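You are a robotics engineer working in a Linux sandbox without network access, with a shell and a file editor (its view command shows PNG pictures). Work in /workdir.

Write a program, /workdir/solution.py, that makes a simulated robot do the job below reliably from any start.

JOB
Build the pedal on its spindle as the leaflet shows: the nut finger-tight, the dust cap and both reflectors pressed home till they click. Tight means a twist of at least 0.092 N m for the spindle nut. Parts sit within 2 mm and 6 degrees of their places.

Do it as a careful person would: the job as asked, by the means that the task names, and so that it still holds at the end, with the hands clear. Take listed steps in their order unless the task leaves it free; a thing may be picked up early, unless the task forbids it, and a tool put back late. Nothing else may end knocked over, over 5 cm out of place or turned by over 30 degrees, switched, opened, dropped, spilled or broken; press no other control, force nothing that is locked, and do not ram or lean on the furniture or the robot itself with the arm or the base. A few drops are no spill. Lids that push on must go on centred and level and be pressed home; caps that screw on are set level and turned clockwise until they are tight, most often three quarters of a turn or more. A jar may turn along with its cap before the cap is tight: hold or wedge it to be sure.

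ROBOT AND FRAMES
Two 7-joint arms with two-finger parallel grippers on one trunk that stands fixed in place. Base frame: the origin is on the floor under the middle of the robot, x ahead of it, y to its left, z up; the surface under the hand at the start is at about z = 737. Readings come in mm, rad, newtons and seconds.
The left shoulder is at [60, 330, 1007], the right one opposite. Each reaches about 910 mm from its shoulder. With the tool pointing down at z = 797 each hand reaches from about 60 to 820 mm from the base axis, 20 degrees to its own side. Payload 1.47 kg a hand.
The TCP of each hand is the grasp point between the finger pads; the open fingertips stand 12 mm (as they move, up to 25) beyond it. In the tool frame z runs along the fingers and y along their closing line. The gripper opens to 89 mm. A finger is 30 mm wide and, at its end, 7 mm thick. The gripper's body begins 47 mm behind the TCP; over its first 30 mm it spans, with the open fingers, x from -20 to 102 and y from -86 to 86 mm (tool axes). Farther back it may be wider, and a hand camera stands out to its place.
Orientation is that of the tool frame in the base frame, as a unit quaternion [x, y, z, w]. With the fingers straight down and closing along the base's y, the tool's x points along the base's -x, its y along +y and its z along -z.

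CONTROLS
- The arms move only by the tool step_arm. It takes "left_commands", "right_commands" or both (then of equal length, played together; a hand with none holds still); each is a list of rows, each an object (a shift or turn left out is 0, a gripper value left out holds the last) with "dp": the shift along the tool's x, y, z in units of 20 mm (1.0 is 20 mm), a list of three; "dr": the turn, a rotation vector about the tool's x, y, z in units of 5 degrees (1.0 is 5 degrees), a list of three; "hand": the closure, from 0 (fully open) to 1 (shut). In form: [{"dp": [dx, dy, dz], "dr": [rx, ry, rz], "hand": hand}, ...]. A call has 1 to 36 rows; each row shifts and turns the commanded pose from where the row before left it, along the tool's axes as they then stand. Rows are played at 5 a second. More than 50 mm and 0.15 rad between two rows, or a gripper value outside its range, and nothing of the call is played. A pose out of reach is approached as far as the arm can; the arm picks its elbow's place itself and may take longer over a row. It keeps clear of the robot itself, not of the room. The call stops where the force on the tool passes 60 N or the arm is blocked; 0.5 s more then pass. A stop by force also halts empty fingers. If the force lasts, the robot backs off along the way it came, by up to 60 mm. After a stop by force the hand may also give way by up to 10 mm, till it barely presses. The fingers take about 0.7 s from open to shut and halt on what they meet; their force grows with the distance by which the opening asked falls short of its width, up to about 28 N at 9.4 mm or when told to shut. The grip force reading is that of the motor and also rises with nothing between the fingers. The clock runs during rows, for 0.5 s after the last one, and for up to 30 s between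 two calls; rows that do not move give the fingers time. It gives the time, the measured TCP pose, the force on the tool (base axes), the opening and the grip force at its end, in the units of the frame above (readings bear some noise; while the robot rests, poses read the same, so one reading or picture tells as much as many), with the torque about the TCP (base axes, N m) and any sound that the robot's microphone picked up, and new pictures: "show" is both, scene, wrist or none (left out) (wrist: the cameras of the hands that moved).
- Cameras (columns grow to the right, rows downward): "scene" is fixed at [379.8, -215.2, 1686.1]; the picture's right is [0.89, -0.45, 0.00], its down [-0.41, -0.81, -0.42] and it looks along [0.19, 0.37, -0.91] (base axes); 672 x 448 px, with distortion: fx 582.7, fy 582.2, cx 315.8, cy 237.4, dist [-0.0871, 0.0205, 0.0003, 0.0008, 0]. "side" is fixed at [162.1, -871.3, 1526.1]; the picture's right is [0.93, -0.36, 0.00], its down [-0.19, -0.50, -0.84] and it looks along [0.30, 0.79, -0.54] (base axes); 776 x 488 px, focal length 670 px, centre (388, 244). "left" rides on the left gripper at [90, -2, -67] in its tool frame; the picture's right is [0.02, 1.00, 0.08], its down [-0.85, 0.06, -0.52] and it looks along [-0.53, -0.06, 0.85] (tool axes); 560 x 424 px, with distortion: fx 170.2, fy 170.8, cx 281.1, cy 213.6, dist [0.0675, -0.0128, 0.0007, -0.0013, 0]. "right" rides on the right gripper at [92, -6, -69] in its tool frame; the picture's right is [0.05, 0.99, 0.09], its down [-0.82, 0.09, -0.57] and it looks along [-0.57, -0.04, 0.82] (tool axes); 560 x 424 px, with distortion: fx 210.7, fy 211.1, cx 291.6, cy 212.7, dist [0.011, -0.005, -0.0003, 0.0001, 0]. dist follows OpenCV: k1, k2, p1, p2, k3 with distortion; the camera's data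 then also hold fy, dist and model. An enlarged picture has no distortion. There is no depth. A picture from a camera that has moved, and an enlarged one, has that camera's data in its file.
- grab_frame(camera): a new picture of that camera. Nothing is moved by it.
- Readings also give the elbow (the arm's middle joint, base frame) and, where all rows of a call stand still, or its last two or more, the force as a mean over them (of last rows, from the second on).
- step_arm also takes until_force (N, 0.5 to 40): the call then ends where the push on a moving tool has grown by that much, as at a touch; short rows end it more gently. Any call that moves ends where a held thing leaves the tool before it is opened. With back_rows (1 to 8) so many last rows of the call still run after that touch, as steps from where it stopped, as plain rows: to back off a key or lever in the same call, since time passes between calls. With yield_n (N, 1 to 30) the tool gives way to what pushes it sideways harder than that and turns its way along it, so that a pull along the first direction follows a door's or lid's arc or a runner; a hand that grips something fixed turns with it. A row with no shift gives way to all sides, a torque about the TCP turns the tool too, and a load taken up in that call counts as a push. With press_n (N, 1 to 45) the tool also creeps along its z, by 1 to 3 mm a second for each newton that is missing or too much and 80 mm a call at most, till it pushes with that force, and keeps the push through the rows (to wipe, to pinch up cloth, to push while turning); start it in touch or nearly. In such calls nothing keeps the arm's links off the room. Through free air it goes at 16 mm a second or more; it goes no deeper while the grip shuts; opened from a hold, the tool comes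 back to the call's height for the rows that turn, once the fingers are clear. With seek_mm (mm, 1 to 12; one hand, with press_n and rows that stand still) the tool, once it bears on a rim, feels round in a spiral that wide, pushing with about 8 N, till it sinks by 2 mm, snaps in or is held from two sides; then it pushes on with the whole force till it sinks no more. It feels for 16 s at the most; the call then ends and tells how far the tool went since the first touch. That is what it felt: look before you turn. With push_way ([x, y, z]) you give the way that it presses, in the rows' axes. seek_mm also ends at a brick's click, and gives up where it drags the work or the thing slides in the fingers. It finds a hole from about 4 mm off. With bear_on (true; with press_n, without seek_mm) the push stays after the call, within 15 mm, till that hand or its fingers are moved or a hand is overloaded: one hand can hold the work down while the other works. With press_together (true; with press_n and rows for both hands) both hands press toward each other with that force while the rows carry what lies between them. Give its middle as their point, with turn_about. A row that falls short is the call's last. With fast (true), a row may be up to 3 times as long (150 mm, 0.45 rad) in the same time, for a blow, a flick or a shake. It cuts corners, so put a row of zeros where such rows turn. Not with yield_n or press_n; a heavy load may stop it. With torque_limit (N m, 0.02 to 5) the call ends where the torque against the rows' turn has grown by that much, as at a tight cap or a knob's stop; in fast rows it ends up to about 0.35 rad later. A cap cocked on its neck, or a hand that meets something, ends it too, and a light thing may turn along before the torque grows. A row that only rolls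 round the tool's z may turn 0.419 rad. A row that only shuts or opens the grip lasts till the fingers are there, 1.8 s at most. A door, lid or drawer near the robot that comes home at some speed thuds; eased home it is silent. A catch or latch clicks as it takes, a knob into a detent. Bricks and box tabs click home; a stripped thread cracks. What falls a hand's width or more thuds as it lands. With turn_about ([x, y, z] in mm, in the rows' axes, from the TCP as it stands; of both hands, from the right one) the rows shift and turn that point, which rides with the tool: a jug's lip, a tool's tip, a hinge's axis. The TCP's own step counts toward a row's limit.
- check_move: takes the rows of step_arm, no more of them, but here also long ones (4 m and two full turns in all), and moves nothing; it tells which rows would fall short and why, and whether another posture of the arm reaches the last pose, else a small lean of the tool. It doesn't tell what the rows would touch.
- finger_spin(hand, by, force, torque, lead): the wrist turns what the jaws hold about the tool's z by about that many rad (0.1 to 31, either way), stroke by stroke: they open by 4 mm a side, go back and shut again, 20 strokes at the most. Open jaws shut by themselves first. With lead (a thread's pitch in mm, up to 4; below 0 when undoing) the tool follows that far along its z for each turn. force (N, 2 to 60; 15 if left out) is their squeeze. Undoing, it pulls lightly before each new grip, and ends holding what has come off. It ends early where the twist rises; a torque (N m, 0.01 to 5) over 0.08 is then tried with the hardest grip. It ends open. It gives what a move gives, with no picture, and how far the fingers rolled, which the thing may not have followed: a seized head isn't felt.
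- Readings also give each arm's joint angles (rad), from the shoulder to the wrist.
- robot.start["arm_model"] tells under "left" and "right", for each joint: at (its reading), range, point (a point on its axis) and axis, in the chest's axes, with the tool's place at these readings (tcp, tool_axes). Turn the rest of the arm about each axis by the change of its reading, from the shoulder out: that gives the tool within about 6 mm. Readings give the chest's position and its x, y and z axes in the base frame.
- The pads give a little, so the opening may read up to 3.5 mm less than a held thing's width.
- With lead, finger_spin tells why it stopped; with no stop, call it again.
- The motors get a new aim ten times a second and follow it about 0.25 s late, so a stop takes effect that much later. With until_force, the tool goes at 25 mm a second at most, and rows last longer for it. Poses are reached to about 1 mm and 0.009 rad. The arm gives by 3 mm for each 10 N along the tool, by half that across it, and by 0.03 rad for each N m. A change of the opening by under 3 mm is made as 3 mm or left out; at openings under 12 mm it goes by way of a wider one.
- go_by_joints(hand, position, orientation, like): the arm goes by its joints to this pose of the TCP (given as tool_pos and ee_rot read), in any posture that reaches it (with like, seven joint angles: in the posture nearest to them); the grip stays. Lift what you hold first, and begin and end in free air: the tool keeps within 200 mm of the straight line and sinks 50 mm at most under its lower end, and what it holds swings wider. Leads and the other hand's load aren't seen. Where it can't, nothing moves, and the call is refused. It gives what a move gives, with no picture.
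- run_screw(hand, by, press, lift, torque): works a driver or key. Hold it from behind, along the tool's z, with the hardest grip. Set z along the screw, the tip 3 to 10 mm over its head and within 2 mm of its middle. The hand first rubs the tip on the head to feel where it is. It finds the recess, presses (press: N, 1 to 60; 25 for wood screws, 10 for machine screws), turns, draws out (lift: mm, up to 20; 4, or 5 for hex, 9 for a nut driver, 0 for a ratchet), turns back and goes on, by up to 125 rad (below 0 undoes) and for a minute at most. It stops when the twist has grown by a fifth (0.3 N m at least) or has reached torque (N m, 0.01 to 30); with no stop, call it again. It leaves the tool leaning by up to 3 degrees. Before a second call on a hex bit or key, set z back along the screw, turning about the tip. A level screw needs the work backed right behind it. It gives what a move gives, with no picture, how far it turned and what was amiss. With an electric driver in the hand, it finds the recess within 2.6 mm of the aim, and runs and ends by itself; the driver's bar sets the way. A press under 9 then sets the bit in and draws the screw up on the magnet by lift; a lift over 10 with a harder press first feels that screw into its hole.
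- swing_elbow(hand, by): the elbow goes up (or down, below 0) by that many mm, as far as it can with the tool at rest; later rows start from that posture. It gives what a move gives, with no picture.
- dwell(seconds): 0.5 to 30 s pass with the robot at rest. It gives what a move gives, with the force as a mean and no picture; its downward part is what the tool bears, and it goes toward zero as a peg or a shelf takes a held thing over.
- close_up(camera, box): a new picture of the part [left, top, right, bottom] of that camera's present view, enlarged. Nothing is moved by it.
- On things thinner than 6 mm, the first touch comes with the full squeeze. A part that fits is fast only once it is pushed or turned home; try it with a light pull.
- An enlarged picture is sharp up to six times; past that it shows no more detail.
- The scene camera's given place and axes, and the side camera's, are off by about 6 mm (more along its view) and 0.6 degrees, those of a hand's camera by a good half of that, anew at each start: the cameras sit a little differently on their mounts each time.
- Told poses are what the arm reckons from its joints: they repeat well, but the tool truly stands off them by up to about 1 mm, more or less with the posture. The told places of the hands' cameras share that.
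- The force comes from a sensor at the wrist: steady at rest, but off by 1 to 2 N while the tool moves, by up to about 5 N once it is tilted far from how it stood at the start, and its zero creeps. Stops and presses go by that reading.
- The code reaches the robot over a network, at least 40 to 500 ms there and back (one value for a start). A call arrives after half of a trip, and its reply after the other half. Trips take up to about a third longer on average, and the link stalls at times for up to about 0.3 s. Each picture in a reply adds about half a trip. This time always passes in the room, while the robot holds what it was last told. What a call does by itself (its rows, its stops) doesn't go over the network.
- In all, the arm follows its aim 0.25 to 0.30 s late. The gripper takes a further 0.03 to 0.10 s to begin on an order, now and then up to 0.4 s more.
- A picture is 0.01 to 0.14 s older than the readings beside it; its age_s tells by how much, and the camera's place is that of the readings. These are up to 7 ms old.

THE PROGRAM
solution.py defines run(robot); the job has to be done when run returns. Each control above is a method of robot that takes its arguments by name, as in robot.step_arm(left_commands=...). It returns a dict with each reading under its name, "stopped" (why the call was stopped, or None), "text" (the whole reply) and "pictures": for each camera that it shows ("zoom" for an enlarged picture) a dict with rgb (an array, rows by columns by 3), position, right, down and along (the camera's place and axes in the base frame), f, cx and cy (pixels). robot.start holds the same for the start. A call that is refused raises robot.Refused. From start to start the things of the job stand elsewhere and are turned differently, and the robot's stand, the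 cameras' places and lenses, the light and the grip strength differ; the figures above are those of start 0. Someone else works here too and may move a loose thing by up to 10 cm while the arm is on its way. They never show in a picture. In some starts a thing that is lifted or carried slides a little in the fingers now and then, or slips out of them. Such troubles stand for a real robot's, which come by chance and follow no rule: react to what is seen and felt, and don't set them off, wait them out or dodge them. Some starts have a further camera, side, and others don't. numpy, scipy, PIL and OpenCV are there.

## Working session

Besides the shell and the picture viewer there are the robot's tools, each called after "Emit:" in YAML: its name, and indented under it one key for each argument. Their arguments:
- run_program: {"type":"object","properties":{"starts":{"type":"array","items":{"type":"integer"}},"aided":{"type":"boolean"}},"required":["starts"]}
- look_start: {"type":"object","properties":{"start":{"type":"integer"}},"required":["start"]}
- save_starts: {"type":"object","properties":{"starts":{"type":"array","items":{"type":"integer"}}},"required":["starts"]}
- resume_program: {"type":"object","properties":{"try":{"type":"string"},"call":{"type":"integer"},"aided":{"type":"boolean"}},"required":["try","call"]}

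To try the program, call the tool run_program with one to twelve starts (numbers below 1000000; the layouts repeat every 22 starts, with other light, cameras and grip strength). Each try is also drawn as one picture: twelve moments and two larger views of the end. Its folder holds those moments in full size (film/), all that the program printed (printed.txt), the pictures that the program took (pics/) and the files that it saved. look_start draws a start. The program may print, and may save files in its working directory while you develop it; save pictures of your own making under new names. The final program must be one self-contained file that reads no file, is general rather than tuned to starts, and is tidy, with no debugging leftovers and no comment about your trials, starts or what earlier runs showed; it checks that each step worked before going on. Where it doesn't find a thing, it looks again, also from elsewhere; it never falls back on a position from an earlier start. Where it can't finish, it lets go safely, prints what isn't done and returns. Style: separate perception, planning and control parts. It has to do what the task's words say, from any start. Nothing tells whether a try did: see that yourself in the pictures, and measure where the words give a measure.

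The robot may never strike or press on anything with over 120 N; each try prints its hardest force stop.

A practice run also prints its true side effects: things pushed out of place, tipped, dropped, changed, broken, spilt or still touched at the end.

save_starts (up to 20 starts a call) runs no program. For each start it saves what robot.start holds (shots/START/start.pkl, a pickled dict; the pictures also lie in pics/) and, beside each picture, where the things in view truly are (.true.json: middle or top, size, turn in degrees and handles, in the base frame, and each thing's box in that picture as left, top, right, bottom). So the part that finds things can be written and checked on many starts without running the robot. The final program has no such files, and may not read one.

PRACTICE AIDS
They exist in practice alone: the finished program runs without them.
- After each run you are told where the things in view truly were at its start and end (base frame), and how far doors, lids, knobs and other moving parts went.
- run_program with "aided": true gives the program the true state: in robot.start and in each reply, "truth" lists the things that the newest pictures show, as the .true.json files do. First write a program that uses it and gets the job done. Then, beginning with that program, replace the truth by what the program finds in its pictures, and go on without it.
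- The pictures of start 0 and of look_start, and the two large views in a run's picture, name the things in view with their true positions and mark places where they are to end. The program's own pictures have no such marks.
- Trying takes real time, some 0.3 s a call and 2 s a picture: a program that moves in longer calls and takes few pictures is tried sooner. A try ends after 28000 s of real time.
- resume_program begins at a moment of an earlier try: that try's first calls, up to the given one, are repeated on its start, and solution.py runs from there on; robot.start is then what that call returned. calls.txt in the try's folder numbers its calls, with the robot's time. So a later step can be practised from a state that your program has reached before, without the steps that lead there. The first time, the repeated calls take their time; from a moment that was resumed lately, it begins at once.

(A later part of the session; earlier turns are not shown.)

```bash
cd /workdir && wc -l src/*.py && cat src/00_head.py src/10_geometry.py src/20_shapes.py src/25_kit.py
```

```text
   22 src/00_head.py
   99 src/10_geometry.py
  251 src/20_shapes.py
  167 src/25_kit.py
  180 src/30_vision.py
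  346 src/35_perception.py
  316 src/40_planning.py
  139 src/50_control.py
  357 src/60_job.py
 1877 total
"""Builds a bicycle pedal on its spindle with a two-armed robot.

Parts of this file, each using only those before it:
  geometry    poses and small helpers
  shapes      measured models of the kit and of the gripper
  perception  finds and measures things in the pictures of the hand cameras
  planning    chooses hands, grips and free spots, within reach and clear of other things
  control     moves one arm: free motion, gripping, pushing by feel
  job         the leaflet's steps, each checked and repeated where needed

Units are mm, degrees and newtons. A pose is a 4 x 4 matrix in the base frame.
"""
import functools
import itertools
import re
from dataclasses import dataclass, replace

import cv2
import numpy as np
from scipy import ndimage
from scipy.spatial.transform import Rotation


# ---------------------------------------------------------------------------------------------
# Geometry
# ---------------------------------------------------------------------------------------------

UP = np.array([0.0, 0.0, 1.0])


def shift(x=0.0, y=0.0, z=0.0):
    pose = np.eye(4)
    pose[:3, 3] = x, y, z
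    return pose


def turn(x=0.0, y=0.0, z=0.0):
    """The pose turned by this rotation vector."""
    pose = np.eye(4)
    pose[:3, :3] = cv2.Rodrigues(np.radians([x, y, z]).astype(float))[0]
    return pose


def nudge(values):
    """The pose given by three shifts and a rotation vector."""
    return shift(*values[:3]) @ turn(*values[3:6])


def inverse(pose):
    return np.linalg.inv(pose)


def place(pose):
    return pose[:3, 3].copy()


def placed(pose, point):
    """The same orientation at another point."""
    pose = pose.copy()
    pose[:3, 3] = point
    return pose


def apply(pose, points):
    return np.asarray(points, float) @ pose[:3, :3].T + pose[:3, 3]


def about(point, rotation):
    """The motion that turns space about this point."""
    return shift(*point) @ rotation @ shift(*-np.asarray(point, float))


def rotation_vector(pose):
    return Rotation.from_matrix(pose[:3, :3]).as_rotvec(degrees=True)


def length(vectors):
    return np.linalg.norm(vectors, axis=-1)


def unit(vectors):
    return vectors / np.maximum(length(vectors), 1e-9)[..., None]


def dot(a, b):
    return np.sum(a * b, axis=-1)


def angle_between(a, b):
    return np.degrees(np.arctan2(length(np.cross(a, b)), dot(a, b)))


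def turn_onto(a, b):
    """The shortest turn that takes direction a to direction b."""
    return turn(*unit(np.cross(a, b)) * angle_between(a, b))


def heading(vector):
    return np.degrees(np.arctan2(vector[1], vector[0]))


def wrapped(angle, period=360.0):
    return (angle + period / 2) % period - period / 2


def tilt(pose):
    return angle_between(pose[:3, 2], UP)


def upright(pose, point):
    """The pose stood upright about one of its own points, without any growth."""
    return placed(turn(z=heading(pose[:3, 0])), apply(pose, point)) @ shift(*-np.asarray(point, float))


def grown(scale):
    return np.diag([scale, scale, scale, 1.0])


def best_of(entries):
    """The entry whose first item, its score, is the highest."""
    return max(entries, key=lambda entry: entry[0])

# ---------------------------------------------------------------------------------------------
# Shapes
# ---------------------------------------------------------------------------------------------

PEGS = np.array([(-55, -145), (-55, 145), (15, 145)], float)
SPINDLE_TIP = 133.0


class Solid:
    """An anticlockwise polygon, revolved about z or, given a span, drawn out along z."""

    def __init__(self, polygon, span=None, at=np.eye(4), rounding=0.0):
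        self.polygon, self.span, self.at, self.rounding = np.array(polygon, float), span, at, rounding
        self.back = inverse(at)
        self.cell = max(0.05, np.ptp(self.polygon, axis=0).max() / 1000)
        self.corner = self.polygon.min(0) - 4 * self.cell
        cells = np.round((self.polygon - self.corner) / self.cell).astype(np.int32)
        self.grid = np.zeros(cells.max(0)[::-1] + 4, np.uint8)
        cv2.fillPoly(self.grid, [cells], 1)

    def scaled(self, scale):
        return Solid(self.polygon * scale, self.span and tuple(np.multiply(self.span, scale)),
                     placed(self.at, place(self.at) * scale), self.rounding * scale)

    def contains(self, points):
        x, y, z = np.moveaxis(apply(self.back, points), -1, 0)
        u, v = (x, y) if self.span else (np.hypot(x, y), z)
        col = np.clip((u - self.corner[0]) / self.cell + 0.5, 0, self.grid.shape[1] - 1).astype(int)
        row = np.clip((v - self.corner[1]) / self.cell + 0.5, 0, self.grid.shape[0] - 1).astype(int)
        inside = self.grid[row, col] > 0
        return inside & (z > self.span[0]) & (z < self.span[1]) if self.span else inside

    def cloud(self, spacing):
        """Points that fill the solid."""
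        low, high = self.polygon.min(0), self.polygon.max(0)
        limits = [*zip(low, high), self.span] if self.span else [(-high[0], high[0])] * 2 + [(low[1], high[1])]
        axes = [np.linspace(a + 0.1, b - 0.1, int((b - a) / spacing) + 2) for a, b in limits]
        points = apply(self.at, np.stack(np.meshgrid(*axes), -1).reshape(-1, 3))
        return points[self.contains(points)]

    def segments(self):
        """Straight edges as (start, end, normal of one face, normal of the other, is drawn)."""
        ends = np.roll(self.polygon, -1, 0)
        normals = unit((ends - self.polygon)[:, ::-1] * [1, -1])
        for a, b, normal, before in zip(self.polygon, ends, normals, np.roll(normals, 1, 0)):
            if self.span:
                low, high = self.span
                yield [*a, low], [*b, low], [*normal, 0], -UP, True
                yield [*a, high], [*b, high], [*normal, 0], UP, True
                yield [*a, low], [*a, high], [*normal, 0], [*before, 0], normal @ before < 0.8
                continue
            step = np.pi / 24
            for phi in np.arange(48) * step:
                def spun(point, offset):
                    return point[0] * np.cos(phi + offset), point[0] * np.sin(phi + offset), point[1]
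                if a[0] > 0:
                    outer = a[0] / np.cos(step / 2), a[1]
                    yield spun(outer, -step / 2), spun(outer, step / 2), spun(normal, 0), spun(before, 0), True
                if normal[0] > 0.1:
                    yield spun(a, 0), spun(b, 0), spun(normal, -step / 2), spun(normal, step / 2), False


class Shape:
    """Solids joined into one rigid thing, with points along its edges."""

    def __init__(self, solids, spacing=2.0):
        self.solids, self.spacing = solids, spacing
        rows = []
        for solid in solids:
            own = []
            for a, b, first, second, drawn in solid.segments():
                a, b = np.array(a), np.array(b)
                count = int(np.ceil(length(b - a) / spacing))
                own += [[*a + (b - a) * (i + 0.5) / count, *b - a, *first, *second, drawn, solid.rounding]
                        for i in range(count)]
            own = np.array(own)
            own[:, :12] = (own[:, :12].reshape(-1, 4, 3) @ solid.at[:3, :3].T).reshape(-1, 12)
            own[:, :3] += place(solid.at)
            point, first, second = own[:, :3], own[:, 6:9], own[:, 9:12]
            probes = np.array([point + 0.3 * first - 0.15 * second, point + 0.3 * second - 0.15 * first])
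            covered = np.zeros(len(own), bool)
            for other in solids:
                if other is not solid:
                    covered |= other.contains(probes).any(0)
            own[solid.contains(probes).any(0), 13] = 0  # hollow edges are sharp
            rows.append(own[~covered])
        rows = np.vstack(rows)
        self.points, self.tangents = rows[:, :3], unit(rows[:, 3:6])
        self.first, self.second = rows[:, 6:9], rows[:, 9:12]
        self.drawn, self.rounding = rows[:, 12] > 0, rows[:, 13:]
        self.low, self.high = self.points.min(0), self.points.max(0)
        self.middle = (self.low + self.high) / 2
        self.radius = length(self.points - self.middle).max()

    def scaled(self, scale):
        return Shape([solid.scaled(scale) for solid in self.solids], self.spacing)

    def cloud(self):
        """Points in and on the shape, for judging clearances."""
        return np.vstack([self.points] + [solid.cloud(self.spacing) for solid in self.solids])

    def contains(self, points):
        return np.any([solid.contains(points) for solid in self.solids], axis=0)

    def hides(self, points, eye):
        """Which points this shape hides from the eye; both are given in its own frame."""
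        way = unit(eye - points)
        along = dot(self.middle - points, way)
        chord = np.sqrt(np.maximum(self.radius ** 2 - length(self.middle - points) ** 2 + along ** 2, 0))
        near, far = np.maximum(along - chord, 0.2), np.minimum(along + chord, length(eye - points))
        crossing = far > near
        steps = near[crossing, None] + (far - near)[crossing, None] * np.linspace(0, 1, 28) ** 1.7
        hidden = np.zeros(len(points), bool)
        hidden[crossing] = self.contains(points[crossing, None] + steps[..., None] * way[crossing, None]).any(1)
        return hidden

    def outline(self, eye):
        """The edges that show from the eye: points, tangents and which of them are contours."""
        front = [dot(normal, eye - self.points) > 0 for normal in (self.first, self.second)]
        contour = front[0] != front[1]
        shown = np.flatnonzero(contour | (self.drawn & front[0]))
        outward = unit(self.first + self.second)
        shown = shown[~self.hides(self.points[shown] + 0.15 * outward[shown], eye)]
        points, tangents, outward, contour = self.points[shown], self.tangents[shown], outward[shown], contour[shown]
        across = unit(np.cross(tangents, eye - points))
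        across *= np.sign(dot(across, outward))[:, None]
        inset = outward / dot(outward, self.first[shown])[:, None] - np.where(contour[:, None], across, outward)
        return points - self.rounding[shown] * inset, tangents, contour


def box(x, y, z, **options):
    """A cuboid; each extent is a pair, or a number for the same on both sides."""
    x, y, z = [(-e, e) if np.isscalar(e) else tuple(sorted(e)) for e in (x, y, z)]
    return Solid([(x[0], y[0]), (x[1], y[0]), (x[1], y[1]), (x[0], y[1])], z, **options)


def hexagon(flats):
    return [flats / np.sqrt(3) * np.array([np.cos(a), np.sin(a)]) for a in np.arange(6) * np.pi / 3]


def rounded_rectangle(half, low, high, radius):
    centres = [(half - radius, high - radius), (radius - half, high - radius),
               (radius - half, low + radius), (half - radius, low + radius)]
    return [np.add(centre, radius * np.array([np.cos(a), np.sin(a)]))
            for i, centre in enumerate(centres) for a in np.radians(90 * i + np.linspace(0, 90, 6))]


def disc(radius, low, high, **options):
    return Solid([(0, low), (radius, low), (radius, high), (0, high)], **options)


def ring_shape(outer, inner, height, bands=()):
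    """A ring with broken edges; the bands are the radii where the colour of its faces changes."""
    face = [inner + 0.52, *bands, outer - 0.43]
    return Shape([Solid([(inner, 0.52), *[(r, 0) for r in face], (outer, 0.43), (outer, height - 0.43),
                         *[(r, height) for r in face[::-1]], (inner, height - 0.52)])])


def nut_shape():
    flats = [Solid([(5.2, -3), (6.53, -3.77), (6.53, 3.77), (5.2, 3)], (0.3, 8.75), turn(z=30 + 60 * i))
             for i in range(6)]
    return Shape([Solid([(4.09, 0.5), (4.59, 0), (6.55, 0), (6.55, 9.05), (4.59, 9.05), (4.09, 8.55)])] + flats, 1.0)


def cap_shape():
    return Shape([Solid([(13.9, 0), (16.27, 0), (16.27, 15.56), (15.05, 18.64), (0, 21), (0, 17), (13.9, 17)])])


def body_shape():
    """The pedal body stands along z; its wings reach out along x, each ending in a slot."""
    solids = [Solid([(13.2, 0), (15.97, 0), (15.97, 9.04), (13.58, 9.04), (13.58, 70.15), (15.95, 70.15),
                     (15.95, 77), (13.7, 77), (13.7, 81.7), (13.1, 82.3), (11.83, 82.3), (11.33, 81.8),
                     (11.33, 75.05), (7.95, 75.05), (7.95, 9), (12.3, 9), (12.3, 1)])]
    for k in (-1, 1):
        solids += [box((9 * k, 34.2 * k), 8.9, (12.2, 21), rounding=0.9),
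                   box((9 * k, 34.2 * k), 8.9, (61.15, 70.07), rounding=0.9),
                   box((34.2 * k, 39.15 * k), 11, (12.2, 70.07), rounding=0.7),
                   box((39.15 * k, 46.3 * k), 11, (12.2, 17.9), rounding=0.7)]
        for j in (-1, 1):
            solids += [box((39.15 * k, 46.3 * k), (6.92 * j, 11 * j), (17.9, 70.07), rounding=0.7),
                       box((44.76 * k, 46.3 * k), (5.14 * j, 6.92 * j), (17.9, 68), rounding=0.3)]
    return Shape(solids)


@functools.cache
def block_shape():
    return Shape([box(50, 50, (0, 27), rounding=1.9), Solid(hexagon(15), (27, 36.8)),
                  Solid([(0, 36.8), (11, 36.8), (11, 39.5), (5.98, 39.5), (5.98, 55.1), (3.95, 102), (4, 123.9),
                         (4, 131.94), (2.95, 133), (0, 133)])])


def fitting_shapes():
    """The pegs, the stand and the holders on the board, in the block's frame."""
    pegs = [[disc(9, 0, 8, at=shift(*peg)), disc(3, 8, 14, at=shift(*peg))] for peg in PEGS]
    holders = [[box(12, 8, (0, 14), at=shift(105, y))] for y in (-105, -150)]
    return [Shape(solids) for solids in pegs + [[disc(11.5, 0, 6, at=shift(105, 115))]] + holders]


def board_shape():
    return Shape([box((-100, 160), 190, (-12, 0))])


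def leaflet_shape():
    """The largest sheet: it faces along -x and leans back from its foot on the y axis."""
    return Shape([box((0, 1), 220, (0, 335), at=turn(y=35))])


def fingertip(width):
    """How far the fingers reach beyond the TCP at this opening."""
    return np.interp(width, [0, 5, 13, 24, 32, 45, 60, 75, 89], [24.2, 24.5, 24.9, 24.9, 24.5, 23.3, 20.9, 17.1, 12.05])


@functools.cache
def finger_shape():
    """One finger, from the end of its pad's face: the pad looks along y, the tip along z."""
    flat = turn(x=90)
    return Shape([Solid(rounded_rectangle(14.56, -47.2, -1.34, 2.5), (0, 2), flat),
                  Solid(rounded_rectangle(16, -48.6, 0, 4)[:12] + [(-16, -48.6), (16, -48.6)], (2, 7), flat),
                  Solid(rounded_rectangle(8, -42, -7.3, 7)[:12] + [(-8, -42), (8, -42)], (7, 14), flat)])


def fingers(tool, width):
    """Both fingers as (shape, pose)."""
    return [(finger_shape(), tool @ turn(z=angle) @ shift(0, -width / 2, fingertip(width))) for angle in (0, 180)]


@functools.cache
def hand_shapes(width):
    """Boxes round the hand behind its fingers, in the tool frame. Its own camera sees the first five."""
    tip, half, boxes = fingertip(width), width / 2, []
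    for k in (-1, 1):  # the fingers' links
        boxes += [box(14, (k * half, k * (half + 23)), (-60, tip - 40)),
                  box(12, (k * (half + 20), k * min(half + 56, 86)), (-100, tip - 58))]
    boxes += [box((-21, 32), 62, (-110, -46.5)),  # palm
              box((-62, 45), 50, (-110, -90)),
              box((72, 112), 22, (-105, -52)),  # camera
              box((32, 72), 14, (-110, -88))]  # its bracket
    return [Shape([solid], 22.0) for solid in boxes]


@functools.cache
def hand_points(width):
    """Points that stand for the fingers, and points for the rest of the hand, in the tool frame."""
    plate = rounded_rectangle(16, -48, 0, 4)[:12] + list(itertools.product((-6, 0, 6), (0,)))
    plate += list(itertools.product(np.linspace(-16, 16, 6), np.linspace(-11, -46, 6)))
    back = [(0, -7.3)] + list(itertools.product((-7, 0, 7), np.linspace(-11, -39, 5)))
    finger = [(x, y, z) for x, z in plate for y in (0, -7)] + [(x, -14, z) for x, z in back]
    return (np.vstack([apply(pose, finger) for _, pose in fingers(np.eye(4), width)]),
            np.vstack([shape.solids[0].cloud(shape.spacing) for shape in hand_shapes(width)]))


# ---------------------------------------------------------------------------------------------
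# The kit and the scene
# ---------------------------------------------------------------------------------------------

def spins(step, span=360):
    return [turn(z=angle) for angle in np.arange(0, span, step)]


@dataclass(eq=False)
class Hold:
    """Where the pads may touch a part: on a line between two heights, closing across it at these headings."""
    heights: tuple
    width: float
    headings: tuple = (0,)
    gap: float = 4.0  # between each open finger and the part
    cost: float = 0.0


@dataclass(eq=False)
class Seat:
    """Where a part belongs. Heights are those of the part's foot above its home."""
    home: np.ndarray  # its pose in the frame of the block, or of the body
    mouth: float  # where it meets the spindle, the neck or the slot
    caught: float  # below this it stays on when let go
    release: tuple  # where the fingers are to let go, the better first
    force: float  # the hardest push that it gets
    opening: float  # of the fingers that push it
    on_body: bool = False
    clicks: bool = False


@dataclass(eq=False)
class Part:
    name: str
    paint: str
    shape: Shape
    symmetries: list  # the turns that leave it the same
    rests: list  # the ways in which it can lie, as turns
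    holds: list
    seat: Seat
    sided: bool = False  # its top differs from its bottom
    pose: np.ndarray = None  # None while it is lost
    mounted: bool = False  # on its seat, though perhaps not home
    locked: bool = False  # has clicked, or is tight

    @property
    def round(self):
        return len(self.symmetries) > 6

    @property
    def tall(self):
        return self.shape.high[2] > 15

    @property
    def keyed(self):
        """Whether it goes onto its seat only at one heading."""
        return self.seat.on_body and not self.round

    @property
    def flips(self):
        """The turns, end for end, that could be mistaken for each other."""
        return [np.eye(4), about(self.shape.middle, turn(x=180))][:1 + self.sided]

    @property
    def middle(self):
        return apply(self.pose, self.shape.middle)

    def resting(self, rotation, point):
        """Its pose when it lies this way round, with its middle over this point of the ground."""
        x, y, _ = apply(rotation, self.shape.middle)
        return shift(*point - np.array([x, y, apply(rotation, self.shape.points)[:, 2].min()])) @ rotation

    def squared(self, pose, tolerance):
        """The pose, with a lean within the tolerance put down to the error of measuring."""
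        lean, level = wrapped(tilt(pose), 90), unit(np.cross(UP, pose[:3, 2]))
        if abs(lean) < tolerance:
            pose = about(apply(pose, self.shape.middle), turn(*-lean * level)) @ pose
        if self.round and 15 < tilt(pose) < 165:
            pose = pose @ turn(z=wrapped(heading(level @ pose[:3, :3]) - 90, 15))
        return pose


def kit(s):
    """The parts at scale s, in the leaflet's order."""
    def hold(low, high, width, *more, **options):
        return Hold((low * s, high * s), width * s, *more, **options)

    def seat(home, mouth, caught, release, force, opening, across=0.0, **options):
        return Seat(shift(across * s, 0, home * s), (mouth - home) * s, (caught - home) * s,
                    tuple((height - home) * s for height in release), force, opening * s, **options)

    def lying(step, span=360, roll=0):
        return [spin @ turn(x=90) @ turn(z=roll) for spin in spins(step, span)]

    def ring(name, paint, outer, inner, height, bands, home):
        return Part(name, paint, ring_shape(outer, inner, height, bands).scaled(s), spins(15), [np.eye(4)],
                    [hold(0.4, height - 0.4, 2 * outer)], home)

    def reflector(name, across):
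        ends = [np.eye(4), about((0, 0, 26.15 * s), turn(x=180))]
        return Part(name, "orange", Shape([box(2.3, 6.45, (0, 52.3), rounding=0.4)], 1.0).scaled(s),
                    [end @ spin for end in ends for spin in spins(180)],
                    spins(15, 180) + lying(10, 180, 90) + lying(10, 180),
                    [hold(42, 52, 4.6, (90,)), hold(42, 50, 12.9, cost=3)],
                    seat(17.9, 70.07, 58, (32,), 20, 0, across, on_body=True, clicks=True))

    return [ring("seal", "black", 12.05, 6.15, 4.1, (), seat(39.5, SPINDLE_TIP, 120, (39.5, 100), 38, 13.8)),
            ring("red bearing", "red", 12.04, 6.2, 6, (8.12, 10.58),
                 seat(43.6, SPINDLE_TIP, 120, (43.6, 100), 38, 13.8)),
            Part("body", "blue", body_shape().scaled(s), spins(180), spins(10, 180) + lying(10, 180),
                 [hold(70.5, 77, 31.9, (0, 30, 60, 90, 120, 150)), hold(33, 49, 27.2, (83.5, 90, 96.5), 2.4, 1)],
                 seat(40.5, SPINDLE_TIP, 70, (40.5,), 30, 13.8), sided=True),
            ring("green bearing", "green", 11.05, 4.18, 7, (6.47, 9.36),
                 seat(115.6, SPINDLE_TIP, 130.5, (129,), 38, 11)),
            Part("nut", "steel", nut_shape().scaled(s), spins(60), spins(15, 60) + lying(15, 180),
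                 [hold(1, 8.5, 13.06)], seat(122.9, SPINDLE_TIP, 132, (130.5,), 8, 0)),
            Part("dust cap", "black", cap_shape().scaled(s), spins(15), [np.eye(4)] + lying(15, 180),
                 [hold(3, 15.5, 32.5)], seat(77, 82.3, 80.5, (78,), 44, 0, on_body=True, clicks=True), sided=True),
            reflector("first reflector", 42), reflector("second reflector", -42)]


class Scene:
    """Where the things on the table are, as far as known."""

    def __init__(self, block, scale):
        self.block, self.scale, self.leaflet = block, scale, None
        self.block_shape, self.board_shape = block_shape().scaled(scale), board_shape().scaled(scale)
        self.fittings = [shape.scaled(scale) for shape in fitting_shapes()]
        self.leaflet_shape = leaflet_shape()
        self.parts = kit(scale)
        self.body, self.nut = self.parts[2], self.parts[4]

    @property
    def table(self):
        return self.block[2, 3] + self.board_shape.low[2]

    def home(self, part):
        return (self.body.pose if part.seat.on_body else self.block) @ part.seat.home

    def over_board(self, point):
        return self.board_shape.contains(apply(inverse(self.block), point) * [1, 1, 0] - UP)

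    def ground(self, point):
        """The point of the table, the board, the block or a peg that lies under this one."""
        local = apply(inverse(self.block), point)[:2] / self.scale
        height = 27 if abs(local).max() < 50 else 8 if length(PEGS - local).min() < 8 else 0
        return np.array([*point[:2], self.block[2, 3] + height * self.scale if self.over_board(point) else self.table])

    def standing(self, *without):
        """The (shape, pose) of all that stands on the board or beside it."""
        return ([(shape, self.block) for shape in [self.block_shape, *self.fittings] if shape not in without]
                + [(part.shape, part.pose) for part in self.parts if part.pose is not None and part not in without])

    def things(self, *without):
        leaflet = [] if self.leaflet is None else [(self.leaflet_shape, self.leaflet)]
        return [(self.board_shape, self.block)] + leaflet + self.standing(*without)

    def move(self, motion, everything):
        """Moves the board with what is on it, or the whole scene where only the frame of measuring has changed."""
        for part in self.parts:
            if part.pose is not None and (everything or self.over_board(part.middle)):
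                part.pose = motion @ part.pose
        if everything and self.leaflet is not None:
            self.leaflet = motion @ self.leaflet
        self.block = motion @ self.block
```

```bash
cd /workdir && cat src/30_vision.py
```

```text
# ---------------------------------------------------------------------------------------------
# Perception: matching shapes to pictures
# ---------------------------------------------------------------------------------------------

class View:
    """A picture without distortion, the pose of its camera, and the (shape, pose) of each finger in it."""

    def __init__(self, picture, pose, blockers=()):
        self.rgb = picture["rgb"].astype(np.float32)
        self.size = np.array(self.rgb.shape[1::-1])
        self.focal, self.centre = picture["f"], np.array([picture["cx"], picture["cy"]]) - 0.5
        self.pose, self.blockers = pose, list(blockers)
        self.fields = {}

    @property
    def eye(self):
        return place(self.pose)

    def grain(self, points):
        """The size of a pixel at these points."""
        return np.maximum((points - self.eye) @ self.pose[:3, 2], 1.0) / self.focal

    def project(self, points):
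        return ((points - self.eye) @ self.pose[:3, :2]) / self.grain(points)[..., None] + self.centre

    def cast(self, pixels, point, normal=UP):
        """Where the rays through these pixels meet a plane."""
        rays = (pixels - self.centre) / self.focal @ self.pose[:3, :2].T + self.pose[:3, 2]
        return self.eye + rays * ((point - self.eye) @ normal / (rays @ normal))[..., None]

    def shows(self, points):
        pixels = self.project(points)
        return ((pixels > 3) & (pixels < self.size - 4)).all(-1)

    def edge_field(self, shrink):
        """Edges of the shrunk picture as complex numbers: twice their direction, and a strength up to 1."""
        if shrink not in self.fields:
            small = cv2.resize(self.rgb, None, fx=1 / shrink, fy=1 / shrink, interpolation=cv2.INTER_AREA)
            small = 22 * np.sqrt(cv2.GaussianBlur(small, (0, 0), 0.5 + 0.5 / shrink) + 10)
            slope = (cv2.Scharr(small, -1, 1, 0) + 1j * cv2.Scharr(small, -1, 0, 1)) / 32
            field = (slope ** 2).sum(-1)
            self.fields[shrink] = (field / (abs(field) + 25)).astype(np.complex64)
        return self.fields[shrink]


def sample(image, pixels):
    pixels = np.asarray(pixels, np.float32)
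    return cv2.remap(image, pixels[..., 0], pixels[..., 1], cv2.INTER_LINEAR, borderMode=cv2.BORDER_REPLICATE)


def unblocked(view, points, blockers=()):
    """Which points are in the picture and not behind one of the blockers, each a (shape, pose)."""
    seen = view.shows(points)
    for shape, pose in [*view.blockers, *blockers]:
        back = inverse(pose)
        seen[seen] = ~shape.hides(apply(back, points[seen]), apply(back, view.eye))
    return seen


class Trace:
    """The edges that a shape in a given pose should show in one view."""

    def __init__(self, view, shape, pose, blockers=()):
        points, tangents, contour = shape.outline(apply(inverse(pose), view.eye))
        points = apply(pose, points)
        seen = unblocked(view, points, blockers)
        self.view, self.points, self.tangents = view, points[seen], tangents[seen] @ pose[:3, :3].T
        foreshortening = length(np.cross(unit(self.tangents), unit(self.points - view.eye)))
        self.weights = np.where(contour[seen], 1.0, 0.5) * foreshortening

    def drawn(self, motion=np.eye(4)):
        """The moved points, their pixels and the edges' normals in the picture."""
        points = apply(motion, self.points)
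        pixels = self.view.project(points)
        along = self.view.project(apply(motion, self.points + 0.1 * self.tangents)) - pixels
        return points, pixels, unit(along[:, ::-1] * [1, -1])

    def best_shift(self, shrink, reach):
        """How well the edges agree with the picture (up to 1) at the best shift within reach, in pixels."""
        if len(self.points) < 8:
            return 0.0, np.zeros(2)
        some = np.linspace(0, len(self.points) - 1, min(len(self.points), 200)).astype(int)
        _, pixels, normals = self.drawn()
        cols, rows = ((pixels[some] + 0.5) / shrink).astype(int).T
        steps = int(np.ceil(reach / shrink))
        field = np.pad(self.view.edge_field(shrink), (steps, steps + 1))
        windows = np.lib.stride_tricks.sliding_window_view(field, (2 * steps + 1,) * 2)[rows, cols]
        expected = self.weights[some] * (normals[some] @ [1, -1j]) ** 2 / self.weights[some].sum()
        scores = np.einsum("i,ijk->jk", expected.astype(np.complex64), windows).real
        row, col = np.unravel_index(scores.argmax(), scores.shape)
        return float(scores[row, col]), (np.array([col, row]) - steps) * shrink

    def gaps(self, motion, reach):
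        """For each moved point: itself, the way across its edge, the mm to the picture's edge, and a weight."""
        points, pixels, normals = self.drawn(motion)
        grain = self.view.grain(points)
        step, ticks = max(reach / np.median(grain) / 8, 0.35), np.arange(-9, 10)
        image = cv2.GaussianBlur(self.view.rgb, (0, 0), max(0.6, 0.7 * step))
        line = pixels[:, None] + step * ticks[:, None] * normals[:, None]
        colours = sum(sample(image, line + side * normals[:, None, ::-1] * [1, -1]) for side in (-2, 0, 2)) / 3
        slope = length(colours[:, 2:] - colours[:, :-2]) / (2 * step)
        before, here, after = slope[:, :-2], slope[:, 1:-1], slope[:, 2:]
        peaks = here * ((here >= after) & (here > before))
        best = np.arange(len(points)), np.argmax(np.sqrt(peaks) * np.exp(-0.5 * (ticks[2:-2] / 6) ** 2), 1)
        between = 0.5 * (before - after)[best] / np.minimum((before - 2 * here + after)[best], -1e-6)
        gaps = (ticks[2:-2][best[1]] + np.clip(between, -0.5, 0.5)) * step * grain
        strength = (peaks[best] * max(1.0, step)) ** 2
        weights = self.weights * strength / (strength + 9) / (1 + (gaps / (2.8 * step * grain)) ** 2) ** 2
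        across = normals @ self.view.pose[:3, :2].T
        across -= np.outer(dot(normals, pixels - self.view.centre) / self.view.focal, self.view.pose[:3, 2])
        return points, across, gaps, weights / (0.025 + 1.6 * grain ** 2)


def fit(traces, pivot, spread, reach):
    """The motion that lays the traces on the pictures' edges, found within about reach mm.

    The spread tells how far it may go: shifts along and turns about the pivot's axes, and growth.
    """
    spread, values = np.append(spread, [1e-6] * (7 - len(spread))), np.zeros(7)
    traces = [trace for trace in traces if len(trace.points) >= 8]
    motion, back = np.eye(4), inverse(pivot)
    for now in np.geomspace(reach, 0.25, 7) if traces else ():
        points, across, gaps, weights = map(np.concatenate, zip(*[trace.gaps(motion, now) for trace in traces]))
        points, across = apply(back, points) - values[:3], across @ pivot[:3, :3]
        slopes = np.column_stack([across, np.radians(np.cross(points, across)), dot(points, across)]) * spread
        normal = slopes.T @ (slopes * weights[:, None]) + np.eye(7)
        values += spread * np.linalg.solve(normal, slopes.T @ (weights * gaps) - values / spread)
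        motion = pivot @ nudge(values) @ grown(1 + values[6]) @ back
    return motion


def agreement(view, shape, pose, blockers=()):
    """How well the picture shows the shape in just this pose, from about 0 to 1."""
    shrink = max(1, round(0.3 / view.grain(apply(pose, shape.middle))))
    return Trace(view, shape, pose, blockers).best_shift(shrink, 0)[0]


def refine(views, shape, pose, spread, reach, blockers=(), axes=np.eye(4)):
    """The pose that fits these views best, starting from one that is nearly right."""
    for now in (reach, min(reach, 0.6)):
        pivot = placed(axes, apply(pose, shape.middle))
        pose = fit([Trace(view, shape, pose, blockers) for view in views], pivot, spread, now) @ pose
    return pose


def match(view, shape, guesses, radius, spread, blockers=(), axes=np.eye(4), level=True):
    """Slides each guess up to radius mm, level or across the view, and refines the best: (agreement, pose)."""
    found = []
    for guess in guesses:
        middle = apply(guess, shape.middle)
        grain = view.grain(middle)
        shrink = max(1, round(np.clip(shape.radius / 32, 0.45, 5) / grain))
        score, offset = Trace(view, shape, guess, blockers).best_shift(shrink, radius / grain)
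        target = view.cast(view.project(middle) + offset, middle, UP if level else unit(middle - view.eye))
        found.append((score, shift(*target - middle) @ guess, 2.2 * shrink * grain))
    poses = [refine([view], shape, pose, spread, reach, blockers, axes)
             for _, pose, reach in sorted(found, key=lambda entry: -entry[0])[:3]]
    return best_of((agreement(view, shape, pose, blockers), pose) for pose in poses)


def camera_error(sightings):
    """The motion that takes a hand camera from its told pose to its true one, in the tool frame.

    Each sighting is a view in the tool frame and the pose of a finger that it shows.
    """
    rows, wanted = [], []
    for view, pose in sightings:
        trace = Trace(view, finger_shape(), pose)
        middle = trace.points.mean(0)
        grain = view.grain(middle)
        _, offset = trace.best_shift(max(1, round(0.8 / grain)), 11 / grain)
        seen = view.cast(view.project(middle) + offset, middle, unit(middle - view.eye))
        rows.append(np.eye(3) - np.outer(*[unit(seen - view.eye)] * 2))
        wanted.append(rows[-1] @ (seen - middle))
    motion = shift(*np.linalg.lstsq(np.vstack(rows), np.concatenate(wanted), rcond=None)[0])
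    for reach in (2.0, 0.6):
        traces = [Trace(view, finger_shape(), motion @ pose) for view, pose in sightings]
        motion = fit(traces, traces[0].view.pose, [4, 4, 4, 0.2, 0.2, 0.2], reach) @ motion
    return min(agreement(view, finger_shape(), motion @ pose) for view, pose in sightings), inverse(motion)
```

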